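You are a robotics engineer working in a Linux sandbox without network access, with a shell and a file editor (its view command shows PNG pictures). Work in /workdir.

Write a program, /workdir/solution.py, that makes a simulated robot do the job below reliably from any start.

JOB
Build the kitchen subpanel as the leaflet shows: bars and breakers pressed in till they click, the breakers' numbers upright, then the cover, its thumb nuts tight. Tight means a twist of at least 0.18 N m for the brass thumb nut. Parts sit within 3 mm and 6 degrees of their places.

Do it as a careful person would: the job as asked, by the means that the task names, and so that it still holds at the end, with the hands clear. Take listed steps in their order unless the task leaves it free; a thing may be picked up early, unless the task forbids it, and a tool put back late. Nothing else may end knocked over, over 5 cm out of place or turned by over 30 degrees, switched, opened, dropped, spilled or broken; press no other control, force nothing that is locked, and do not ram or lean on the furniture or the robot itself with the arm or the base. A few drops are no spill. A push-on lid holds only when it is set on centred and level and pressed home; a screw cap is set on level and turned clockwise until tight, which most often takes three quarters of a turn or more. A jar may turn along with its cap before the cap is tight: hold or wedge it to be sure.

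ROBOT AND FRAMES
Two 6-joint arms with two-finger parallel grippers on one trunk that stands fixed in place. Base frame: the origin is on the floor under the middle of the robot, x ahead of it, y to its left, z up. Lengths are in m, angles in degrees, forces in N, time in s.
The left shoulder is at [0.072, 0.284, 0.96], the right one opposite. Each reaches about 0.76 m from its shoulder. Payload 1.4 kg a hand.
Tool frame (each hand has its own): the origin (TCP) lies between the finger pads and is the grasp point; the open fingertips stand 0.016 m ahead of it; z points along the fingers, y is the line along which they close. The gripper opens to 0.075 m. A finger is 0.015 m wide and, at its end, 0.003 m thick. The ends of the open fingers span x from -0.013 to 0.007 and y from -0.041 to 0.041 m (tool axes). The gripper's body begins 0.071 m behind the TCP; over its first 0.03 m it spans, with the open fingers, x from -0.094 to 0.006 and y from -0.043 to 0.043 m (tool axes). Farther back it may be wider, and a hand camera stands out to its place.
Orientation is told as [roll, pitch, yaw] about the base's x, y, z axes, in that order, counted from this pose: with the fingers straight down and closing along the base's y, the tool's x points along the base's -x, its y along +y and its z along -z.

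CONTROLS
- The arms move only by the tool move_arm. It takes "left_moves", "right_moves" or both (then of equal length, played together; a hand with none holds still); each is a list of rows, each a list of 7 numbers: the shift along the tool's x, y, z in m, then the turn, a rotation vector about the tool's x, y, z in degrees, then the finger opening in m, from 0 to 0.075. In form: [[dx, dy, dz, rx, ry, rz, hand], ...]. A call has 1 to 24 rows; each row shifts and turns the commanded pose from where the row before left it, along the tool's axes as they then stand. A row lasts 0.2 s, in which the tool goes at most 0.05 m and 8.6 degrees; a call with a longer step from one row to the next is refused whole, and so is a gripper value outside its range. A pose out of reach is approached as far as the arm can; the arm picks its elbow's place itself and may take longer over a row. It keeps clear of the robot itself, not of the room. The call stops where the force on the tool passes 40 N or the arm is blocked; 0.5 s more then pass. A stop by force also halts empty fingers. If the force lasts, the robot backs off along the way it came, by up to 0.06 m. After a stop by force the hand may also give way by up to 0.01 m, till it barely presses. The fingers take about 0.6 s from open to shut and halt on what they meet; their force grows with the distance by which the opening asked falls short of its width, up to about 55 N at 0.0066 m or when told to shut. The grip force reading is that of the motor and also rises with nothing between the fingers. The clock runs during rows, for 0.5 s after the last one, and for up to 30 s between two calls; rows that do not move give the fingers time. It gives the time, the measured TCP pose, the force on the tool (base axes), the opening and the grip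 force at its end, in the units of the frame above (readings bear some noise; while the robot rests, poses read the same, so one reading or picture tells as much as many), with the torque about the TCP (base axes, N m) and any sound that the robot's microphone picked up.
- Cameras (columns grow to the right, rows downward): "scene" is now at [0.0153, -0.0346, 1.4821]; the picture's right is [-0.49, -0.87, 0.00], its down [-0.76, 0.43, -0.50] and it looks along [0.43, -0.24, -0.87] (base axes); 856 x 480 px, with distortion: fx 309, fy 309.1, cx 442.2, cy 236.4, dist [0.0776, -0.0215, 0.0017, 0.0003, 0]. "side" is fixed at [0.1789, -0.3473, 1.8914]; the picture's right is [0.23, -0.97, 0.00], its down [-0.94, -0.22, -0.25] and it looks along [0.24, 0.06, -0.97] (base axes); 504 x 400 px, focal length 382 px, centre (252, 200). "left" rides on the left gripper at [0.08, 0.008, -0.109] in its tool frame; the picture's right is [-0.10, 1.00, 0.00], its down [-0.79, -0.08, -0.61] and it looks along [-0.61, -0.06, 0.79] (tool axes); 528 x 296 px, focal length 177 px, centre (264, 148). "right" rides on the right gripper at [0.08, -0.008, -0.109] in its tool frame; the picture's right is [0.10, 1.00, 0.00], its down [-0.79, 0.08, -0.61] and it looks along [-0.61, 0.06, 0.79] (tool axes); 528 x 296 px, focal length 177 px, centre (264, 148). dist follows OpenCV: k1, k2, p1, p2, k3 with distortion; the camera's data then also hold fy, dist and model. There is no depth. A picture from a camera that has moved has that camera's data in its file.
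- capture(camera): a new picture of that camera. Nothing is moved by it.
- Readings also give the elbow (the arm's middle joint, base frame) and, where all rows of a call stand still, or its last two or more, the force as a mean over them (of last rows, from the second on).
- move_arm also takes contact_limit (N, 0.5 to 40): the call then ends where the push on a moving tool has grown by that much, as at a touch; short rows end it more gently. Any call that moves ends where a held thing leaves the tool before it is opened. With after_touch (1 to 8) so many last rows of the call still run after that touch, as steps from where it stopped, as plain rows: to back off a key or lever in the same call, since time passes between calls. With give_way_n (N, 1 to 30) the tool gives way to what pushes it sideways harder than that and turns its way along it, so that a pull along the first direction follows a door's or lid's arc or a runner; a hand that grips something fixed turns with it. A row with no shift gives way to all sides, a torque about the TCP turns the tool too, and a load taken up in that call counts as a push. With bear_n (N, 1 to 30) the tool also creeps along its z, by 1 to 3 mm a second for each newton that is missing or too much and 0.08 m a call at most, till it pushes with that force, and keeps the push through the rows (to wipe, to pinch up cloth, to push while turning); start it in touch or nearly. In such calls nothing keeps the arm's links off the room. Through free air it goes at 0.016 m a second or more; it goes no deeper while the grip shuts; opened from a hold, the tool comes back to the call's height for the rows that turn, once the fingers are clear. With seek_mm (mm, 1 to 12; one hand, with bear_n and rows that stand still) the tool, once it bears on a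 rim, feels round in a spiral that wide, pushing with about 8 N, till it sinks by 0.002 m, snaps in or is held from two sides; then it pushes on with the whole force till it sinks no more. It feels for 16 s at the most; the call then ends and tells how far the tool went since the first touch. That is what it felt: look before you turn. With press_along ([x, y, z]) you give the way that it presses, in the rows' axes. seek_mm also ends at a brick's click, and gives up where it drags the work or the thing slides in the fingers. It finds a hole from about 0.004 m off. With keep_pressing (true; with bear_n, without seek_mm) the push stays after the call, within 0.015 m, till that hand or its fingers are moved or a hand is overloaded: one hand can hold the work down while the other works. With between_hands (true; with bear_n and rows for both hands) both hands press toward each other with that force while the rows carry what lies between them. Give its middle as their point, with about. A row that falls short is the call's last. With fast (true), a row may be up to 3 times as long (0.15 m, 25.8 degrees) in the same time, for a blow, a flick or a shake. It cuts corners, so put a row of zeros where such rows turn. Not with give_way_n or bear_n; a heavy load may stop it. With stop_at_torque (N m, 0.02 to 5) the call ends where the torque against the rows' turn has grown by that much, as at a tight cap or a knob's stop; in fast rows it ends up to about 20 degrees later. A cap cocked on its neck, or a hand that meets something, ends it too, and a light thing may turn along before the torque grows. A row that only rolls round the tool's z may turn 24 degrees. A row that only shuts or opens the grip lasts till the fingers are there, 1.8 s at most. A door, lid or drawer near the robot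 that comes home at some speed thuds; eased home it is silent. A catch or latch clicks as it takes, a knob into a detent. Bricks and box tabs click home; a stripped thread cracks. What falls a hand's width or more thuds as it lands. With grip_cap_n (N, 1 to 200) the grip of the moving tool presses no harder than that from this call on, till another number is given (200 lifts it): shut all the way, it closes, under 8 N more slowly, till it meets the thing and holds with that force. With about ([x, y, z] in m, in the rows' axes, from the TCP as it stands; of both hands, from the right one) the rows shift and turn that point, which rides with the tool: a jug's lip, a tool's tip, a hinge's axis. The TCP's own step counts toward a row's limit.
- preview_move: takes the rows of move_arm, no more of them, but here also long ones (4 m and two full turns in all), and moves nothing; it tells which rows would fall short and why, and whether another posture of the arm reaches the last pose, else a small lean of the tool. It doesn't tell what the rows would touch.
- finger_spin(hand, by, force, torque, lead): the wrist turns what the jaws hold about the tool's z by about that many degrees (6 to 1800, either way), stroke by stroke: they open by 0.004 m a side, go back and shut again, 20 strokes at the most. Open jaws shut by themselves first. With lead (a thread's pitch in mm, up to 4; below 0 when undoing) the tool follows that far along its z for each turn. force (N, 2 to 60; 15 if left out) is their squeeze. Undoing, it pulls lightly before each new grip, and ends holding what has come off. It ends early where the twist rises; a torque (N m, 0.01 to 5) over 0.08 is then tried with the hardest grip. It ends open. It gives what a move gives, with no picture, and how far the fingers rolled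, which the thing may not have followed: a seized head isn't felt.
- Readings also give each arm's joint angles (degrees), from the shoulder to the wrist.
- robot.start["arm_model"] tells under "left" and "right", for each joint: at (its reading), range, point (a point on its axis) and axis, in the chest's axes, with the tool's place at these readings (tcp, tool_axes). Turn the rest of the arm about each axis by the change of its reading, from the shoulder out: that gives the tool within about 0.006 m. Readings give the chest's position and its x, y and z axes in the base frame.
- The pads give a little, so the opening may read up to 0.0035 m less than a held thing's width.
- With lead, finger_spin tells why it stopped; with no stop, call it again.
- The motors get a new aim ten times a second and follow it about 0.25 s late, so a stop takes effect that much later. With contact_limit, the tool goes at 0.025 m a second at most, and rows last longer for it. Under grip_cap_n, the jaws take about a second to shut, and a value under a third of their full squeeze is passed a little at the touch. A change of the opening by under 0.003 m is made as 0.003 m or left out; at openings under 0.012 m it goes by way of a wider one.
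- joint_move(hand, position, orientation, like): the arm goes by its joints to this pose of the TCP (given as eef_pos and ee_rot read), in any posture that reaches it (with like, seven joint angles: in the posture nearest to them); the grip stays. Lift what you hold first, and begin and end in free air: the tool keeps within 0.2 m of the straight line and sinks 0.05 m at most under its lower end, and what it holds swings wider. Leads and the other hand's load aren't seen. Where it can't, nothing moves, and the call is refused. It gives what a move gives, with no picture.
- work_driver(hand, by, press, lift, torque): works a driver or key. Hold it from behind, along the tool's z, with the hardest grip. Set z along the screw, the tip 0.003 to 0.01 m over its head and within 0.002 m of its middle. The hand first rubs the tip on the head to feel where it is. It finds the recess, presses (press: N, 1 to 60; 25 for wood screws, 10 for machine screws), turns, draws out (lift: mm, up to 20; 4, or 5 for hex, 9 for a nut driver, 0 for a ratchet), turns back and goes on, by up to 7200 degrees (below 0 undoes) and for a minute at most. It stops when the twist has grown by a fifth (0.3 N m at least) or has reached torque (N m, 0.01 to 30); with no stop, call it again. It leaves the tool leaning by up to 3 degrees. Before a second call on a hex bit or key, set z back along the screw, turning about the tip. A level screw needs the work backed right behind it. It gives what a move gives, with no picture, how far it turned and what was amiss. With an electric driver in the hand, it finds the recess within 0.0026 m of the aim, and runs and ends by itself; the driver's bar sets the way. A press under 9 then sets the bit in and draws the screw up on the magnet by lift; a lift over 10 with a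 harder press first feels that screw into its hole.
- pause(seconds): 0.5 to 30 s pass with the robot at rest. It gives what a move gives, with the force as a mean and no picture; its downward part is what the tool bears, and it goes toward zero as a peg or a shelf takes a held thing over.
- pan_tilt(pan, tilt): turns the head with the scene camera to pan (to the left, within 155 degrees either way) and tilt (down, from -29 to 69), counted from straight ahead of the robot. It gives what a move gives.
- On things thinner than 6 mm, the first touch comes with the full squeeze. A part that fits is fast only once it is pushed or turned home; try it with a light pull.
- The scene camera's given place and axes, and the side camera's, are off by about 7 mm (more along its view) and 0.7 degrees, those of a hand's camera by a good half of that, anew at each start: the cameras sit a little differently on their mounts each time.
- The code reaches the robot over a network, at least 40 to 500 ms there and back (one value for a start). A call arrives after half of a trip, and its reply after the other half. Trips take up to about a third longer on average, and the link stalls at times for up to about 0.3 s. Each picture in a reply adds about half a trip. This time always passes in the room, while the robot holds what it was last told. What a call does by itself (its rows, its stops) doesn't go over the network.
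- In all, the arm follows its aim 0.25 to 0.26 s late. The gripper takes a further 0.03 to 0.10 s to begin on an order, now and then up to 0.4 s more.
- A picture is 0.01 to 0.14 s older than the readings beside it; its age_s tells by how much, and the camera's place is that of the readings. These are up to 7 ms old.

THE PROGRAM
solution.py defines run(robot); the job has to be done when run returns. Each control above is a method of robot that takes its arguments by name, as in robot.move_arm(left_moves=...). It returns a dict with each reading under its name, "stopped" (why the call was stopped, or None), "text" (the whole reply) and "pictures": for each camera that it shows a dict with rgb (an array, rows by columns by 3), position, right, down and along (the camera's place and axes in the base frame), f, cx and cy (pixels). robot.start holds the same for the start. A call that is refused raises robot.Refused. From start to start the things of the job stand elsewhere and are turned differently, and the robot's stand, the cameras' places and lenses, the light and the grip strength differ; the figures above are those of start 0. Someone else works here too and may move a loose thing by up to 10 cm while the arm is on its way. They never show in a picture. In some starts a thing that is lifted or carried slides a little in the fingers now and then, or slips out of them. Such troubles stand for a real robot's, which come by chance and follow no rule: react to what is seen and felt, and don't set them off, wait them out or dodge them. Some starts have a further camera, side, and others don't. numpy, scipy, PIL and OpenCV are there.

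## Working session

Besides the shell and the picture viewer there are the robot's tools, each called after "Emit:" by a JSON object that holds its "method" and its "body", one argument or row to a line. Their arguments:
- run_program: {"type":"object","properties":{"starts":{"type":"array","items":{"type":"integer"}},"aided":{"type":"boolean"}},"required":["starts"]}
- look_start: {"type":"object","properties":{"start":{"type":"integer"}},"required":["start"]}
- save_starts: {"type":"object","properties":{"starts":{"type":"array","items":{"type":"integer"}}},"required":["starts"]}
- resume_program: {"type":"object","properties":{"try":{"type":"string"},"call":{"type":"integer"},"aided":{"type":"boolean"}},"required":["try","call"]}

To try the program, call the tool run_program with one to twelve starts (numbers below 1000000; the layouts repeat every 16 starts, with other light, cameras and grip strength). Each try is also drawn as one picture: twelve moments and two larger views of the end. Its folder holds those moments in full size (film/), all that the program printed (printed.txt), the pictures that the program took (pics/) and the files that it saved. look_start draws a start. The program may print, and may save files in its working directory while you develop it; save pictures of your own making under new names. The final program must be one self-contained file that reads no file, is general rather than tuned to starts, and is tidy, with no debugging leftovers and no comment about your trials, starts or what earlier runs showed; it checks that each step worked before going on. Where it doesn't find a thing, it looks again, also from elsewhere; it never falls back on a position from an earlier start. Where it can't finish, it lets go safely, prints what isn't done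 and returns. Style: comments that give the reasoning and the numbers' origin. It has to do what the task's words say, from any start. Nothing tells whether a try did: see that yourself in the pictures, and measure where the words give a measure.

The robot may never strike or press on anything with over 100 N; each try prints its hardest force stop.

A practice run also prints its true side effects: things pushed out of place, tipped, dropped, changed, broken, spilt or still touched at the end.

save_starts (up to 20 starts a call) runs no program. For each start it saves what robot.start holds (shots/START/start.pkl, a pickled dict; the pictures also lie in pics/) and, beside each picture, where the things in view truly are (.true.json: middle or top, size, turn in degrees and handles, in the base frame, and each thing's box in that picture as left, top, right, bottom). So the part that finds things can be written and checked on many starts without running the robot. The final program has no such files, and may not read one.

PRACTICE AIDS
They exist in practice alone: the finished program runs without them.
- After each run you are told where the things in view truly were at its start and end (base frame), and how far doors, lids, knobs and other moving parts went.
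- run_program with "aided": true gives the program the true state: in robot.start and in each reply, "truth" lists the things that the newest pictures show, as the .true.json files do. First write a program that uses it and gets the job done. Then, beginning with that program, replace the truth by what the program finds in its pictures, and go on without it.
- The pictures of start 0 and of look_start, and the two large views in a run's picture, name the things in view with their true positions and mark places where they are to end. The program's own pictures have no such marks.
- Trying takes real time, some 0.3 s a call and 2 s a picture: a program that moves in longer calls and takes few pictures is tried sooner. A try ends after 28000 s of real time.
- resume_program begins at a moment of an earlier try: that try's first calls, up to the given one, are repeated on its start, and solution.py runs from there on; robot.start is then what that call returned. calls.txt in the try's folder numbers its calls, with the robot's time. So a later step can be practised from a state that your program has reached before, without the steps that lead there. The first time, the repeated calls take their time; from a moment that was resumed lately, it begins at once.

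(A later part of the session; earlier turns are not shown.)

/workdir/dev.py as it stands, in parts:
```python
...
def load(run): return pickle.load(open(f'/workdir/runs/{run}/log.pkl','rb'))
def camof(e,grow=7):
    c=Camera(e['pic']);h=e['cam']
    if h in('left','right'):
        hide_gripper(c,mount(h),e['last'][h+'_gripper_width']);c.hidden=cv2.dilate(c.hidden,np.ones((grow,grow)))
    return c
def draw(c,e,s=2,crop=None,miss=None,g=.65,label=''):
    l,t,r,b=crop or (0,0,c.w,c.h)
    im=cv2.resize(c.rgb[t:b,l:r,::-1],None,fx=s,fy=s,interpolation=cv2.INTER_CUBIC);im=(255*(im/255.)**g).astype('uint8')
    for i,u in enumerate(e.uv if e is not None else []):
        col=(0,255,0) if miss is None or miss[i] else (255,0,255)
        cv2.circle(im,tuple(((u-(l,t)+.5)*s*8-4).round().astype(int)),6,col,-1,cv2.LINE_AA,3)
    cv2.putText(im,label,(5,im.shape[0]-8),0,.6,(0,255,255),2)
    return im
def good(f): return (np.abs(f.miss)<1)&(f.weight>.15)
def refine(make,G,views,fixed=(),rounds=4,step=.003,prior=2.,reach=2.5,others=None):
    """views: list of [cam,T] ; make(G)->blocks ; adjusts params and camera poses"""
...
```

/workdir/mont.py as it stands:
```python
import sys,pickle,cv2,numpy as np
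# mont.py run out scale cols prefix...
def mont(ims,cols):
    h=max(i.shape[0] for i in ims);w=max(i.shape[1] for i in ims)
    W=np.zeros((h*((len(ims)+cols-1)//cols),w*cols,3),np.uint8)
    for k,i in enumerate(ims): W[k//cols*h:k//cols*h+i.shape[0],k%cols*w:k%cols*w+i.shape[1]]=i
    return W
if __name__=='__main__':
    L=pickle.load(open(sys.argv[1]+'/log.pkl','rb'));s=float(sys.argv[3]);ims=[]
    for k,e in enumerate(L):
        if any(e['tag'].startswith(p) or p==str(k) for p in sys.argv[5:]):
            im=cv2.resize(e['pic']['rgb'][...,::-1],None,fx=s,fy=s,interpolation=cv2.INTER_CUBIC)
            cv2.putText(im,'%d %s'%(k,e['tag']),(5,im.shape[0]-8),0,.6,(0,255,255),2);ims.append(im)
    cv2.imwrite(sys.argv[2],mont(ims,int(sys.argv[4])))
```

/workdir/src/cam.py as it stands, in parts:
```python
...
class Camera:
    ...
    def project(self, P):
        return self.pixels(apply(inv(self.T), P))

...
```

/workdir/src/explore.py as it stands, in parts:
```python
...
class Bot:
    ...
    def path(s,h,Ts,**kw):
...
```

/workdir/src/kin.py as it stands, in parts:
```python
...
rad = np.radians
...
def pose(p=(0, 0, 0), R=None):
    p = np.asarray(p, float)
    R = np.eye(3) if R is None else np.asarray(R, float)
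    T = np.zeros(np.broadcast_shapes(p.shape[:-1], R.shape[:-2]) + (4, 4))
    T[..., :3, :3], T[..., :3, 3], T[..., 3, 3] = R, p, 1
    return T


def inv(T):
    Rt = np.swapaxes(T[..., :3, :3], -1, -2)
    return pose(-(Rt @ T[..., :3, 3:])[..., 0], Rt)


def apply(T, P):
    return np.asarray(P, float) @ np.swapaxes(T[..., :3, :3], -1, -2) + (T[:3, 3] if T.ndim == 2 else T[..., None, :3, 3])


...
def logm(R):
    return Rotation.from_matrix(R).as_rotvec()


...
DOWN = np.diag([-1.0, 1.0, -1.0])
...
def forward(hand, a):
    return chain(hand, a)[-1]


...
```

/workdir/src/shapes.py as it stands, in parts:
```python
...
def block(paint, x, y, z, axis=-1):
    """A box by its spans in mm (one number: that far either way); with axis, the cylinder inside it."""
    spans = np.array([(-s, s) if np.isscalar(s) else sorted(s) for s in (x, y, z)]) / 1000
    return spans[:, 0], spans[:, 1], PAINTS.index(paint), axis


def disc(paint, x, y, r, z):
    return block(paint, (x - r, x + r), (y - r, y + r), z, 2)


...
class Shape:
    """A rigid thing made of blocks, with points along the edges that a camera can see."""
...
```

View /workdir/v/a.png

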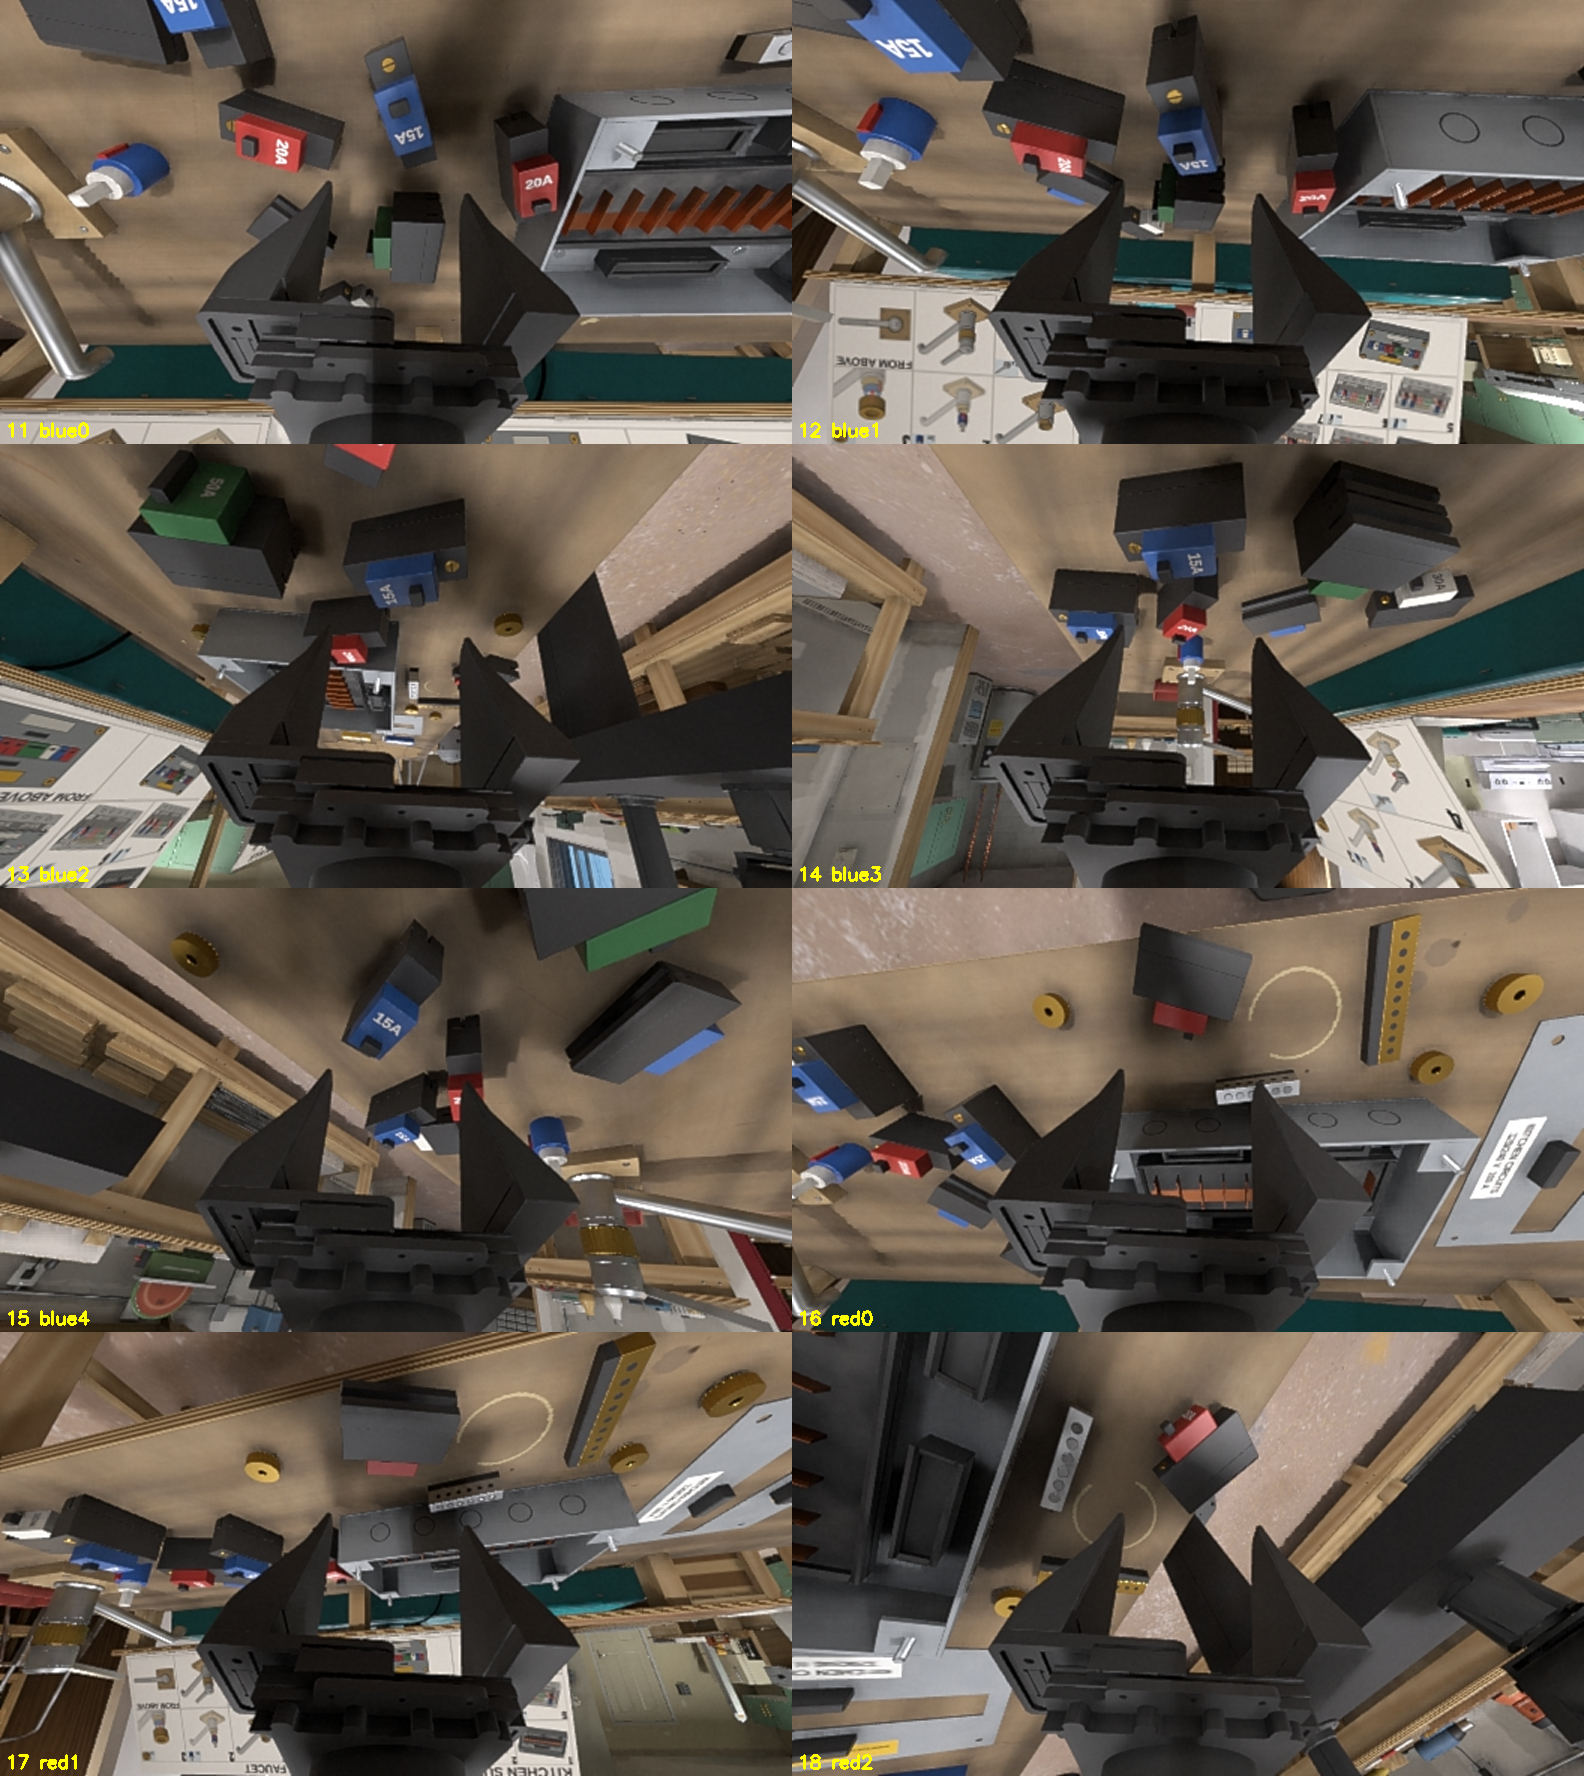

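```bash
cd /workdir && python -c "
import json
t=json.load(open('shots/0/pics/000_side.true.json'))
for a in t['things']: print(a)
" | cut -c1-330; cat fitbox.py | head -40
```

```text
{'name': 'grey subpanel cover', 'centre': [0.526, 0.125, 0.74], 'size': [0.3, 0.2, 0.02], 'yaw': 6.0, 'tilt': 0, 'foot_top_z': [0.73, 0.75], 'box': [100, 112, 172, 184]}
{'name': 'red breaker', 'centre': [0.5, -0.372, 0.764], 'size': [0.025, 0.076, 0.069], 'yaw': 105.0, 'tilt': 0, 'foot_top_z': [0.73, 0.799], 'box': [278, 183, 288, 211]}
{'name': 'blue breaker', 'centre': [0.447, -0.464, 0.764], 'size': [0.025, 0.076, 0.069], 'yaw': -73.0, 'tilt': 0, 'foot_top_z': [0.73, 0.799], 'box': [303, 206, 316, 234]}
{'name': 'white breaker', 'centre': [0.373, -0.651, 0.742], 'size': [0.025, 0.076, 0.069], 'yaw': -12.0, 'tilt': 90, 'foot_top_z': [0.73, 0.755], 'box': [352, 242, 383, 270]}
{'name': 'wide green breaker', 'centre': [0.569, -0.47, 0.755], 'size': [0.05, 0.076, 0.069], 'yaw': 85.0, 'tilt': 90, 'foot_top_z': [0.73, 0.78], 'box': [304, 166, 331, 197]}
{'name': 'red breaker', 'centre': [0.338, -0.259, 0.742], 'size': [0.025, 0.076, 0.069], 'yaw': 161.0, 'tilt': 90, 'foot_top_z': [0.73, 0.755], 'box': [218, 229, 247, 257]}
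{'name': 'red breaker', 'centre': [0.46, -0.553, 0.764], 'size': [0.025, 0.076, 0.069], 'yaw': -22.0, 'tilt': 0, 'foot_top_z': [0.73, 0.799], 'box': [325, 211, 353, 233]}
{'name': 'blue breaker', 'centre': [0.377, -0.571, 0.764], 'size': [0.025, 0.076, 0.069], 'yaw': -86.0, 'tilt': 0, 'foot_top_z': [0.73, 0.799], 'box': [333, 236, 348, 264]}
{'name': 'white breaker', 'centre': [0.697, -0.538, 0.742], 'size': [0.025, 0.076, 0.069], 'yaw': -59.0, 'tilt': 90, 'foot_top_z': [0.73, 0.755], 'box': [335, 136, 361, 164]}
{'name': 'blue breaker', 'centre': [0.58, -0.593, 0.742], 'size': [0.025, 0.076, 0.069], 'yaw': 129.0, 'tilt': 90, 'foot_top_z': [0.73, 0.755], 'box': [341, 176, 369, 205]}
{'name': 'short neutral bar', 'centre': [0.549, -0.029, 0.737], 'size': [0.07, 0.014, 0.024], 'yaw': 3.0, 'tilt': 90, 'foot_top_z': [0.73, 0.744], 'box': [174, 150, 185, 172]}
{'name': 'short neutral bar', 'centre': [0.423, -0.206, 0.742], 'size': [0.07, 0.014, 0.024], 'yaw': -86.0, 'tilt': 0, 'foot_top_z': [0.73, 0.754], 'box': [213, 205, 236, 215]}
{'name': 'long brass ground bar', 'centre': [0.358, -0.111, 0.737], 'size': [0.1, 0.014, 0.024], 'yaw': -171.0, 'tilt': 90, 'foot_top_z': [0.73, 0.744], 'box': [183, 207, 195, 241]}
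{'name': 'brass thumb nut', 'centre': [0.416, -0.062, 0.738], 'size': [0.026, 0.026, 0.015], 'yaw': -89.0, 'tilt': 0, 'foot_top_z': [0.73, 0.745], 'box': [174, 198, 183, 207]}
{'name': 'brass thumb nut', 'centre': [0.362, -0.027, 0.738], 'size': [0.026, 0.026, 0.015], 'yaw': 17.0, 'tilt': 0, 'foot_top_z': [0.73, 0.745], 'box': [159, 212, 168, 221]}
{'name': 'brass thumb nut', 'centre': [0.693, -0.303, 0.738], 'size': [0.026, 0.026, 0.015], 'yaw': -153.0, 'tilt': 0, 'foot_top_z': [0.73, 0.745], 'box': [270, 133, 278, 142]}
from dev import *
G=dict(H=60,wall=3,tx=67,ty=117,tab=3,sx=82,sy=132,sr=3,sh=74,rx=43,ry=133,rz=18,rw=3,rf=14,fx0=57.5,fx1=78.5,fy=53.5,pz=28,pw=3,pf=24,nx0=57.5,nx1=78.5,ny0=19.5,ny1=96.5,pitch=25.4,bx0=22,bx1=22,bt=1,bz=24,fl=3,busx0=2,busx1=20,busy=122,X=100,Y=150,scx=68,scy=95,scr=5)
def boxshape(p):
    g=type('g',(),p)
    B=frame('wall',g.X,g.Y,(0,g.H-.2),g.wall)+frame('steel',g.X,g.Y,(g.H-.2,g.H),g.wall)+[block('floor',g.X-g.wall,g.Y-g.wall,(0,g.fl))]
    for a in(-1,1):
        for b in(-1,1):
            B+=[block('steel',(a*g.tx,a*(g.X-g.wall)),(b*g.ty,b*(g.Y-g.wall)),(g.H-g.tab,g.H)),disc('tin',a*g.sx,b*g.sy,g.sr,(g.H,g.sh))]
        B+=[disc('steel',g.scx,a*g.scy,g.scr,(g.fl,g.fl+1))]
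    B+=[block('black',g.rx,g.ry,(g.fl,g.rf))]+frame('black',g.rx,g.ry,(g.rf,g.rz),g.rw)
    for x,y in(((g.fx0,g.fx1),g.fy),((-g.nx0,-g.nx1),(g.ny0,g.ny1)),((-g.nx0,-g.nx1),(-g.ny0,-g.ny1))):
        B+=[block('black',x,y,(g.fl,g.pf))]+frame('black',x,y,(g.pf,g.pz),g.pw)
    B+=[block('copper',(g.busx0,g.busx1),g.busy,(g.rf,g.rf+.3))]
    B+=[block('copper',(-g.bx0,g.bx1),((k-4.5)*g.pitch-g.bt,(k-4.5)*g.pitch+g.bt),(g.rf,g.bz)) for k in range(10)]
    return B
if __name__=='__main__':
  S=Shape(boxshape(G),.004);print(len(S.points))
  out=[];ims=[]
  for run,Tb in(('004_start0',pose((.55,-.2,.73))),('006_start15',pose((.56,.02,.73)))):
    L=load(run);c=Camera(L[0]['pic'])
    f=Fit(c,[(S,Tb)],[0],[0],np.diag([1e-6]*6+[.01,.015,.003,1e-3,1e-3,.04]),.73);Tb=f.things[0][1];print(Tb[:3,3],np.degrees(logm(Tb[:3,:3])),f.share,f.count)
    for k,e in enumerate(L):
        if e['tag'][:3] not in('box','cal'): continue
        c=camof(e);t=time.time()
        f=Fit(c,[(S,Tb)],[0],[],np.diag([.006]*3+[.04]*3),.73)
        print(k,e['cam'],(f.x[:3]*1e3).round(1),np.degrees(f.x[3:]).round(1),f.share.round(2),f.count,'%.1fs'%(time.time()-t))
        out.append((run,k,Tb,c.T,f.share[0]));ims.append(draw(c,f.edges,1.6,(0,0,528,200),good(f),label=str(k)))
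  pickle.dump(out,open('boxfits.pkl','wb'));cv2.imwrite('v/a.png',mont(ims[1:4]+ims[10:15],2))
```

```bash
cd /workdir && cat > fitbrk.py <<'E'
from dev import *
G=dict(L=38,W=12.4,H=46,n0=20,n1=20,nw=12,nh=61,t0=13,t1=3,tw=4,th=69,sx=29,sr=4,slot=1.5,sd=12)
def brk(p,col='blue'):
    g=type('g',(),p)
    return [block('body',g.L,g.W,(g.sd,g.H)),block('body',g.L,(g.slot,g.W),(0,g.sd)),block('body',g.L,(-g.slot,-g.W),(0,g.sd)),
      block(col,(-g.n0,g.n1),g.nw,(g.H,g.nh)),block('black',(-g.t0,-g.t1),g.tw,(g.nh,g.th)),disc('brass',-g.sx,0,g.sr,(g.H,g.H+.5))]
if __name__=='__main__':
  L=load('004_start0');S=Shape(brk(G));SR=Shape(brk(G,'red'))
  up=lambda x,y,yaw: pose((x,y,.73),rot(2,rad(yaw+90)))
  things=[(S,up(.447,-.464,-73)),(SR,up(.5,-.372,105)),(SR,up(.46,-.553,-22)),(S,up(.377,-.571,-86))]
  ims=[];views=[]
  for k in range(11,16):
    c=camof(L[k],3)
    f=Fit(c,things,[0,1,2,3],[],np.diag([.006]*3+[.03]*3),.73)
    print(k,f.x,f.share,f.count)
    ims.append(draw(c,f.edges,3,(100,0,400,160),good(f),label=str(k)))
    views.append([c,things[0][1]])
  cv2.imwrite('v/a.png',mont(ims,2))
  pickle.dump([(v[0].T) for v in views],open('brkviews.pkl','wb'))
E
python fitbrk.py
```

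```text
11 [-0.0011 -0.0045 -0.0057 -0.0424 -0.015  -0.0134] [0.6828 0.6646 0.7704 0.4911] 730
12 [-0.0025  0.0031 -0.0098 -0.0349 -0.0079 -0.0219] [0.6128 0.6003 0.7693 0.4707] 718
13 [ 0.0006  0.0095 -0.0093  0.0447 -0.0117 -0.0565] [0.6895 0.6382 0.4109 0.    ] 411
14 [-0.0062  0.0076 -0.0063 -0.0062  0.0207  0.0369] [0.7091 0.     0.7771 0.6972] 586
15 [-0.0044  0.0076 -0.0061  0.0235  0.0375  0.0286] [0.6201 0.     0.7429 0.7468] 564
```

View /workdir/v/a.png

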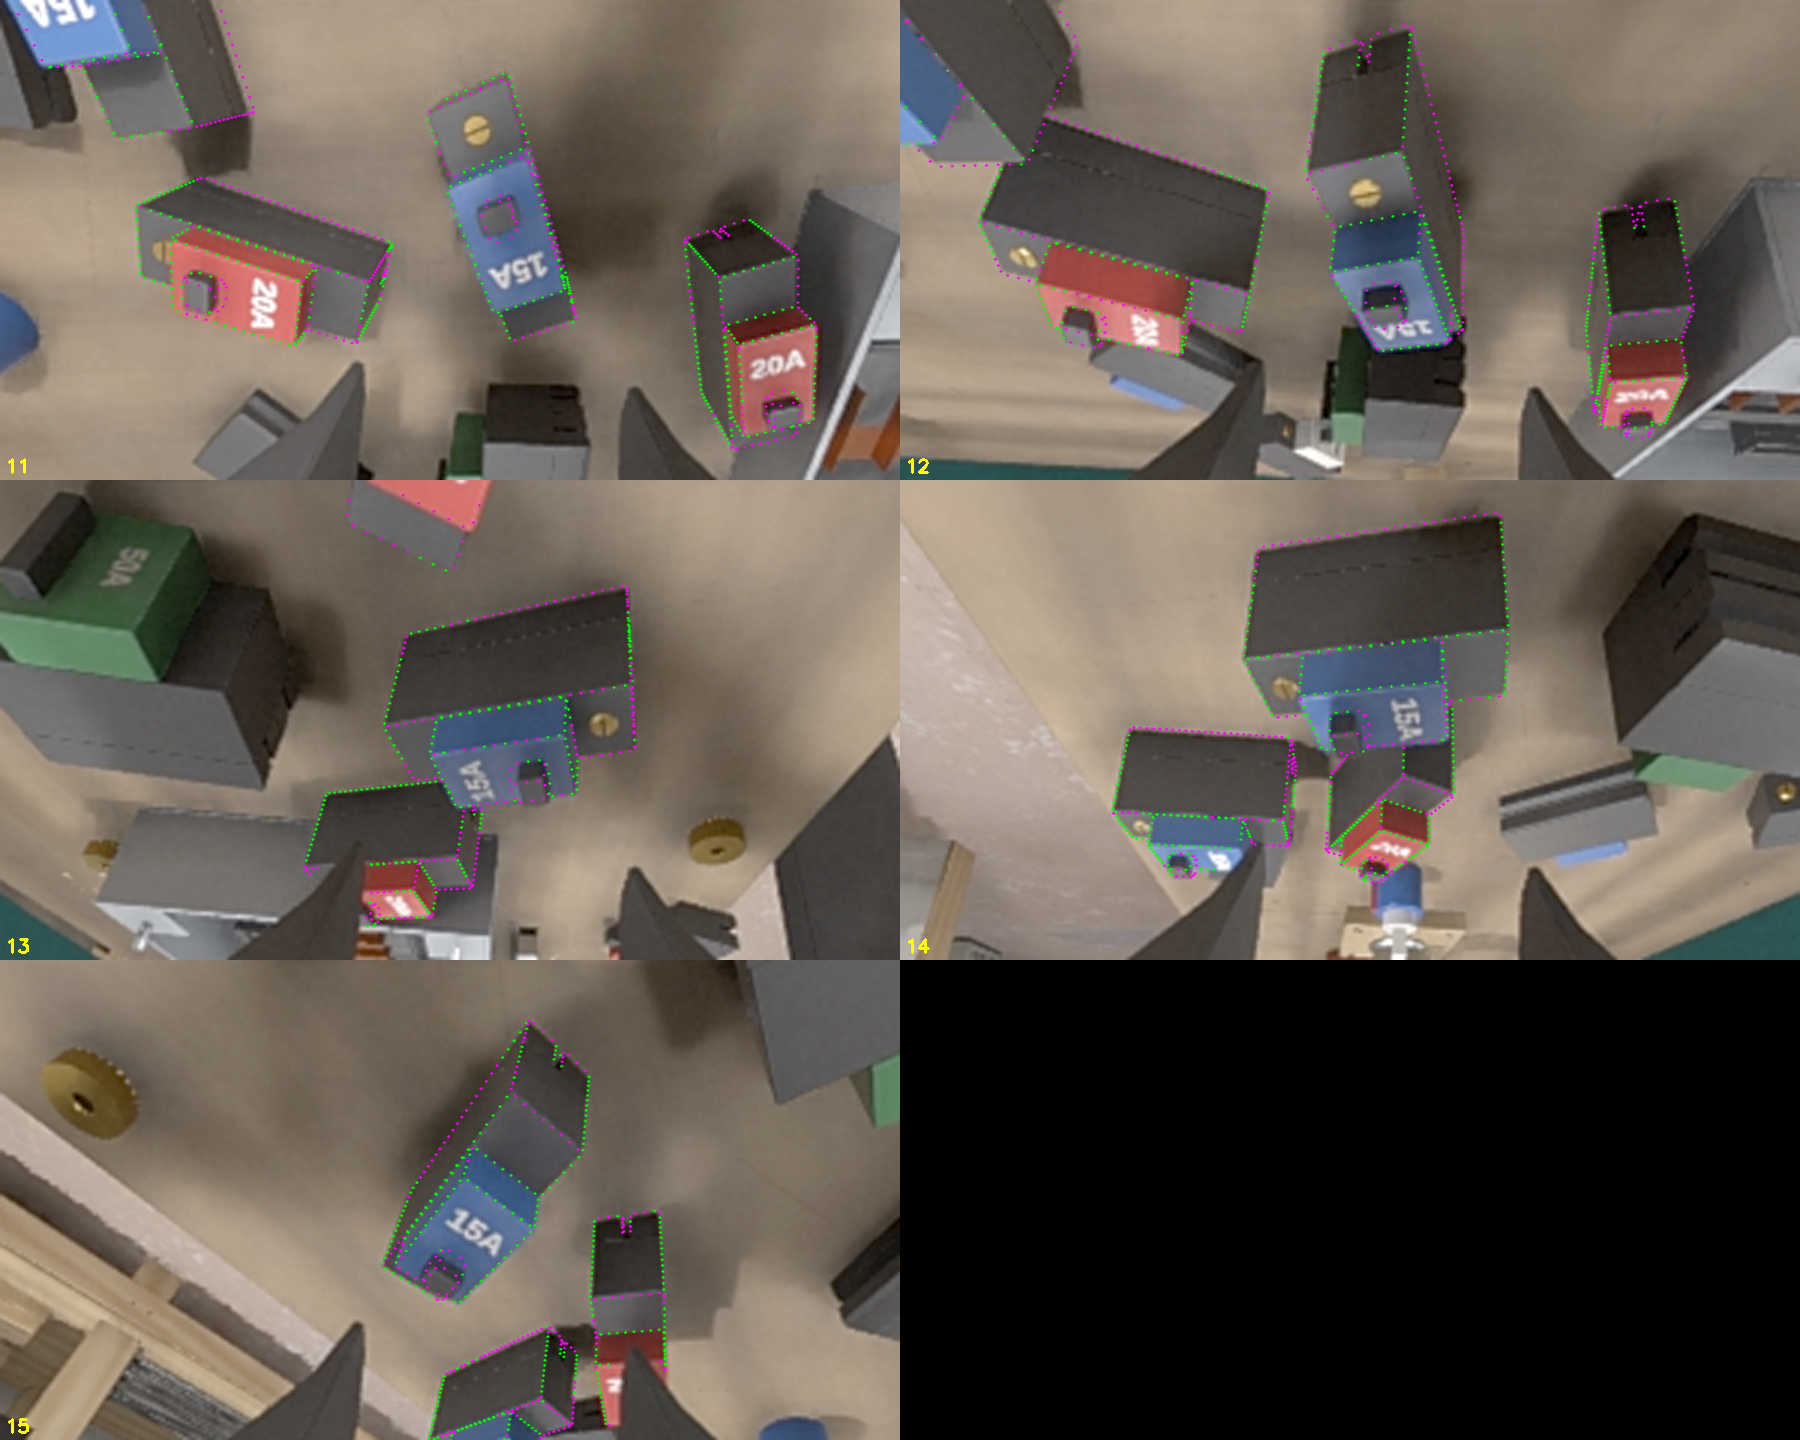

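```bash
cd /workdir && cat > t1.py <<'E'
from fitbrk import *
L=load('004_start0');Ts=pickle.load(open('brkviews.pkl','rb'))
up=lambda x,y,yaw: pose((x,y,.73),rot(2,rad(yaw+90)))
G.update(t0=12.5,t1=5.5,tw=5,H=47)
for col,T,ks in (('blue',up(.447,-.464,-73),range(11,16)),('red',up(.46,-.553,-22),(11,12,14,15))):
    views=[]
    for k in ks:
        c=camof(L[k],3);c.T=Ts[k-11];views.append([c,T])
    G2=refine(lambda p:brk(p,col),G,views,fixed=('L',),rounds=8,step=.0015)
    S=Shape(brk(G2,col),.0015);ims=[]
    for c,T in views:
        f=Fit(c,[(S,T)],[0],[],np.diag([.002]*3+[.01]*3),.73,wide=False)
        u=c.project(apply(T,[0,0,.04])).astype(int);l=max(0,u[0]-55);t=max(0,u[1]-55)
        ims.append(draw(c,f.edges,5,(l,t,l+110,t+110),good(f)))
    cv2.imwrite('v/%s.png'%col,mont(ims,3))
E
python t1.py
```

```text
0.7477044484298637 {'L': 38, 'W': 12.29, 'H': 43.77, 'n0': 19.91, 'n1': 20.06, 'nw': 12.23, 'nh': 59.73, 't0': 12.73, 't1': 5.46, 'tw': 5.43, 'th': 67.63, 'sx': 29.0, 'sr': 4.0, 'slot': 1.67, 'sd': 13.15}
{'H': 0.36, 'n0': 0.15, 'n1': 0.16, 'nh': 0.41, 't0': 0.2, 't1': 0.22, 'th': 0.47, 'sx': 2.0, 'sr': 2.0, 'slot': 0.24, 'sd': 1.07}
0.7851070113005358 {'L': 38, 'W': 12.15, 'H': 44.75, 'n0': 19.99, 'n1': 19.53, 'nw': 12.16, 'nh': 60.72, 't0': 13.21, 't1': 5.93, 'tw': 5.06, 'th': 68.27, 'sx': 29.0, 'sr': 4.0, 'slot': 2.33, 'sd': 6.0}
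{'H': 0.42, 'n0': 0.23, 'n1': 0.19, 'nh': 0.47, 't0': 0.31, 't1': 0.27, 'tw': 0.22, 'th': 0.54, 'sx': 2.0, 'sr': 2.0, 'slot': 0.55, 'sd': 1.38}
```

View /workdir/v/blue.png

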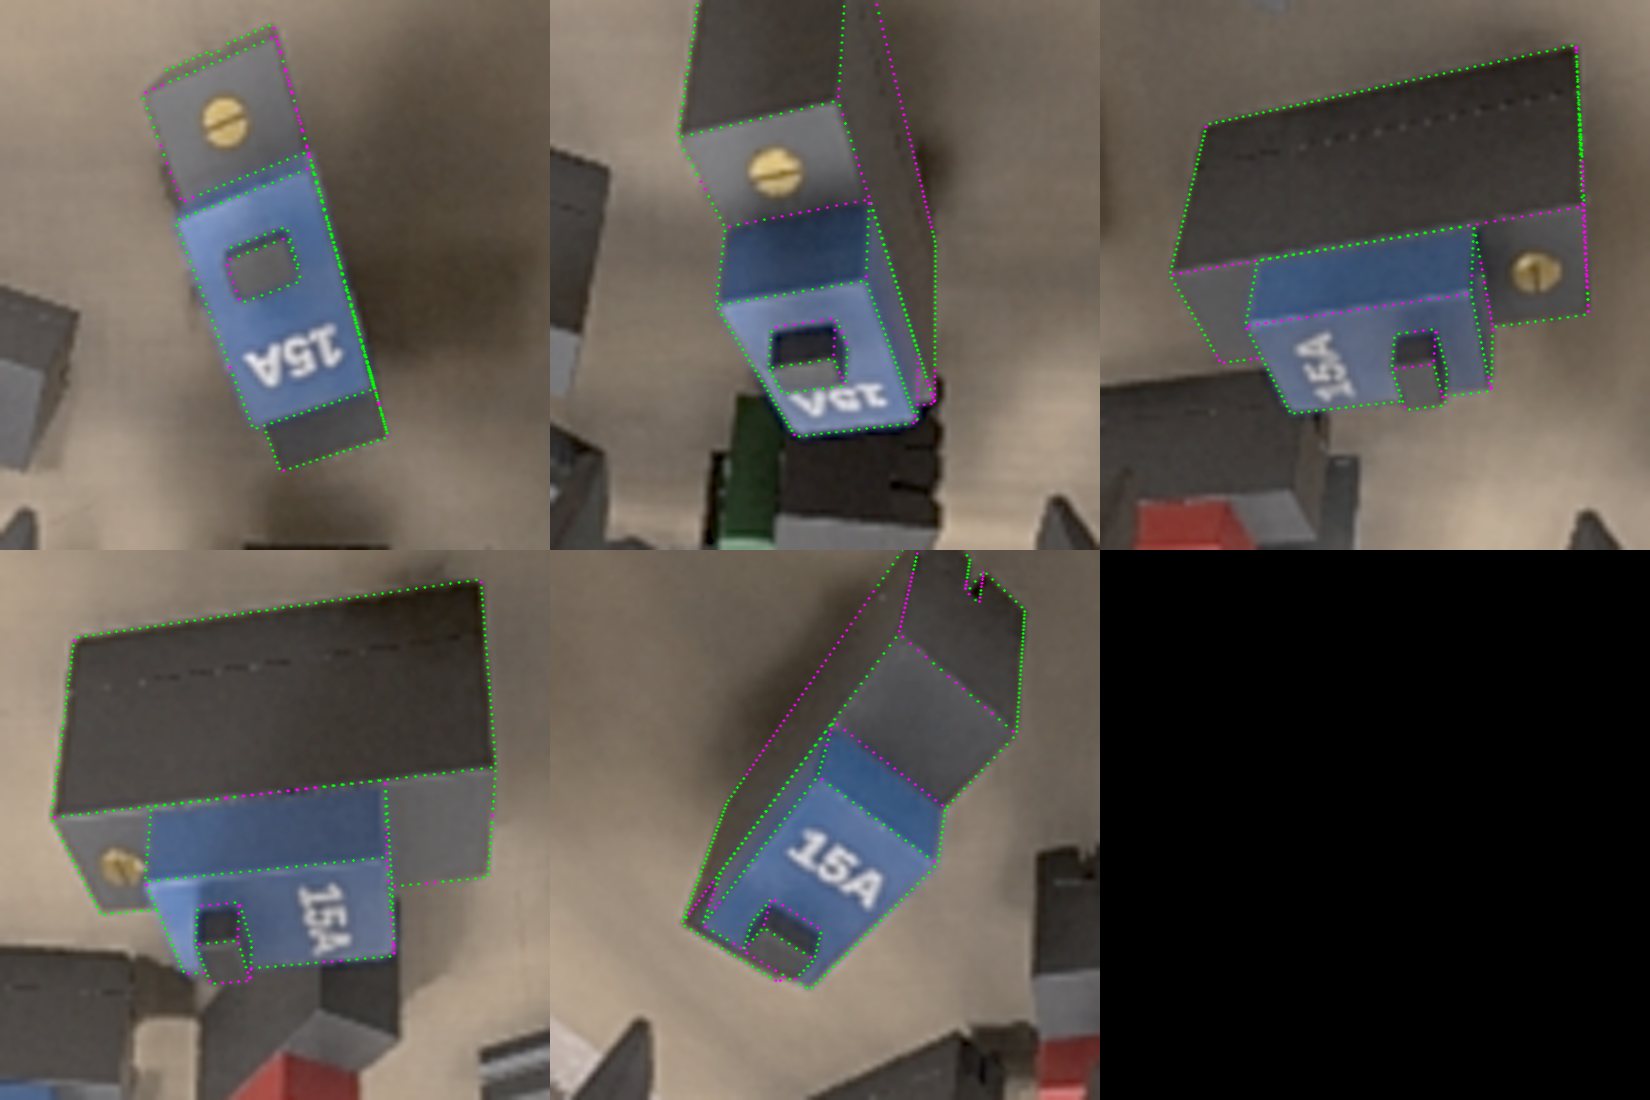

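```bash
cd /workdir && cat > solution.py <<'E'
import sys
sys.path.insert(0,'/workdir/src')
from explore import *
from scipy.spatial.transform import Rotation
def run(robot):
    b=Bot(robot);log=[];rng=np.random.default_rng(1)
    print(robot.preview_move(left_moves=[[0,0,0,0,0,0,.075]]))
    C={}
    def jm(h,a):
        T=forward(h,a);r=robot.joint_move(hand=h,position=T[:3,3].tolist(),orientation=Rotation.from_matrix(T[:3,:3]@DOWN).as_euler('xyz',degrees=True).tolist())
        C[h]=a.copy();return r
    def mv(A,n,still=0,tag=''):
        kw={}
        for h in A:
            Ts=forward(h,C[h]+np.linspace(0,1,n+1)[:,None]*(A[h]-C[h]));D=inv(Ts[:-1])@Ts[1:]
            kw[h+'_moves']=[[*d[:3,3].tolist(),*np.degrees(logm(d[:3,:3])).tolist(),.075] for d in D]+[[0,0,0,0,0,0,.075]]*still
            C[h]=A[h].copy()
        r=robot.move_arm(**kw);log.append(dict(tag=tag,n=n,still=still,C={h:C[h].copy() for h in C},r={k:v for k,v in r.items() if k!='pictures'}));return r
    P=[rad([20,0,10,-25,0,0]),rad([10,45,-35,-35,20,40]),rad([5,60,-60,-30,-15,-60])]
    for k,p in enumerate(P):
        A={'left':p.copy(),'right':p*np.array([-1,1,1,1,-1,-1])}
        if k==0:
            for h in A: r=jm(h,A[h]);print(r['text'])
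            log.append(dict(tag='jm',n=0,still=0,C={h:C[h].copy() for h in C},r={k:v for k,v in r.items() if k!='pictures'}))
        else: mv(A,12,tag='big')
        for i in range(36):
            s=[.15,.4,1,2.5][i%4]
            mv({h:A[h]+rad(rng.normal(0,s,6)) for h in A},[1,3,6][i%3]+(s>2)*2,still=2*(i%5==0),tag='rand')
        mv(A,4,tag='back')
        for s in [1]*10+[-1]*14:
            mv({h:C[h]+rad(.15)*s for h in A},1,tag='ramp')
        pickle.dump(log,open('log.pkl','wb'))
    print(r['text'])
E
python -c "
import sys;sys.path.insert(0,'src')
from kin import *
for p in [rad([20,0,10,-25,0,0]),rad([10,45,-35,-35,20,40]),rad([5,60,-60,-30,-15,-60])]: print(forward('left',p)[:3,2:].T)"
```

```text
[[ 0.24321035  0.08852133 -0.96592583]
 [ 0.33381729  0.39966134  0.99704465]]
[[ 0.33170677  0.40578521 -0.85165074]
 [ 0.57592788  0.42174039  0.93151287]]
[[ 0.50368266 -0.21574117 -0.8365163 ]
 [ 0.65509835  0.34580565  0.92926043]]
```

Emit:
{"method": "run_program", "body": {
  "starts": [0]
}}

```text
start 0: the program crashed; ended at 108 s after 78 calls; force stops 0; side effects: none; picture: runs/008_start0/film.png
truly, at the start (base frame, m): grey subpanel cover middle [0.526, 0.125, 0.74], turned 6.0 degrees; red breaker middle [0.5, -0.372, 0.764], turned 105.0 degrees; blue breaker middle [0.447, -0.464, 0.764], turned -73.0 degrees; white breaker middle [0.373, -0.651, 0.742], turned -12.0 degrees; wide green breaker middle [0.569, -0.47, 0.755], turned 85.0 degrees; red breaker middle [0.338, -0.259, 0.742], turned 161.0 degrees; red breaker middle [0.46, -0.553, 0.764], turned -22.0 degrees; blue breaker middle [0.377, -0.571, 0.764], turned -86.0 degrees; white breaker middle [0.697, -0.538, 0.742], turned -59.0 degrees; blue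 breaker middle [0.58, -0.593, 0.742], turned 129.0 degrees; short neutral bar middle [0.549, -0.029, 0.737], turned 3.0 degrees; short neutral bar middle [0.423, -0.206, 0.742], turned -86.0 degrees; long brass ground bar middle [0.358, -0.111, 0.737], turned -171.0 degrees; brass thumb nut middle [0.416, -0.062, 0.738], turned -89.0 degrees; brass thumb nut middle [0.362, -0.027, 0.738], turned 17.0 degrees; brass thumb nut middle [0.693, -0.303, 0.738], turned -153.0 degrees
truly, at the end (base frame, m): grey subpanel cover middle [0.526, 0.125, 0.74], turned 6.0 degrees; red breaker middle [0.5, -0.372, 0.764], turned 105.0 degrees; blue breaker middle [0.447, -0.464, 0.764], turned -73.0 degrees; white breaker middle [0.373, -0.651, 0.742], turned -12.0 degrees; wide green breaker middle [0.569, -0.47, 0.755], turned 85.0 degrees; red breaker middle [0.338, -0.259, 0.742], turned 161.0 degrees; red breaker middle [0.46, -0.553, 0.764], turned -22.0 degrees; blue breaker middle [0.377, -0.571, 0.764], turned -86.0 degrees; white breaker middle [0.697, -0.538, 0.742], turned -59.0 degrees; blue breaker middle [0.58, -0.593, 0.742], turned 129.0 degrees; short neutral bar middle [0.549, -0.029, 0.737], turned 3.0 degrees; short neutral bar middle [0.423, -0.206, 0.742], turned -86.0 degrees; long brass ground bar middle [0.358, -0.111, 0.737], turned -171.0 degrees; brass thumb nut middle [0.416, -0.062, 0.738], turned -89.0 degrees; brass thumb nut middle [0.362, -0.027, 0.738], turned 17.0 degrees; brass thumb nut middle [0.693, -0.303, 0.738], turned -153.0 degrees
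{'stopped': None, 'text': 'every row is in reach', 'every row is in reach': '', 'pictures': {}}
t: 1.9
left_eef_pos: [0.335, 0.3996, 0.9959]
left_ee_rot: [0.2, -14.7, 19.8]
left_ft_force: [4.2, -0.2, 2.3]
left_torque: [0.02, 0.03, 0.08]
left_gripper_width: 0.0749
left_gripper_force: 0.0
left_joint angles: [-19.8, 0.5, 0.0, 99.7, 65.1, 90.2, 0.0]
left_elbow: [0.0808, 0.3082, 1.2238]
right_eef_pos: [0.1591, -0.5411, 1.0037]
right_ee_rot: [-0.5, -0.2, -0.3]
right_ft_force: [-0.3, 0.3, 0.0]
right_torque: [0.03, 0.03, 0.01]
right_gripper_width: 0.0749
right_gripper_force: 0.1
right_joint angles: [-59.3, 1.5, 0.0, 97.7, 80.3, 90.1, -59.0]
right_elbow: [0.0741, -0.323, 1.224]
chest position: [0.0001, 0.0001, 0.96]
chest axes: [[1.0, 0.0001, 0.0], [-0.0001, 1.0, 0.0], [0.0, 0.0, 1.0]]
head pan, tilt: [-29.5, 60.3]
t: 3.2
left_eef_pos: [0.3349, 0.3996, 0.9957]
left_ee_rot: [0.1, -14.6, 19.8]
left_ft_force: [3.2, -0.1, 1.9]
left_torque: [0.0, 0.05, 0.03]
left_gripper_width: 0.0749
left_gripper_force: 0.0
left_joint angles: [-19.8, 0.5, 0.0, 99.7, 65.1, 90.1, 0.0]
left_elbow: [0.0808, 0.3082, 1.2238]
right_eef_pos: [0.3344, -0.4003, 0.996]
right_ee_rot: [0.0, -14.5, -19.7]
right_ft_force: [5.7, -1.0, 2.3]
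right_torque: [-0.04, 0.05, -0.02]
right_gripper_width: 0.0749
right_gripper_force: 0.1
right_joint angles: [-20.1, 0.6, 0.0, 99.6, 65.2, 89.9, -0.4]
right_elbow: [0.0811, -0.3079, 1.224]
chest position: [0.0001, 0.0001, 0.96]
chest axes: [[1.0, 0.0, 0.0], [0.0, 1.0, 0.0], [0.0, 0.0, 1.0]]
head pan, tilt: [-29.5, 60.3]
Traceback (most recent call last):
  File "solution.py", line 28, in run
    mv({h:A[h]+rad(rng.normal(0,s,6)) for h in A},[1,3,6][i%3]+(s>2)*2,still=2*(i%5==0),tag='rand')
    ~~^^^^^^^^^^^^^^^^^^^^^^^^^^^^^^^^^^^^^^^^^^^^^^^^^^^^^^^^^^^^^^^^^^^^^^^^^^^^^^^^^^^^^^^^^^^^^
  File "solution.py", line 18, in mv
    r=robot.move_arm(**kw);log.append(dict(tag=tag,n=n,still=still,C={h:C[h].copy() for h in C},r={k:v for k,v in r.items() if k!='pictures'}));return r
Refused: row 1 steps farther than a row can; nothing moved
```

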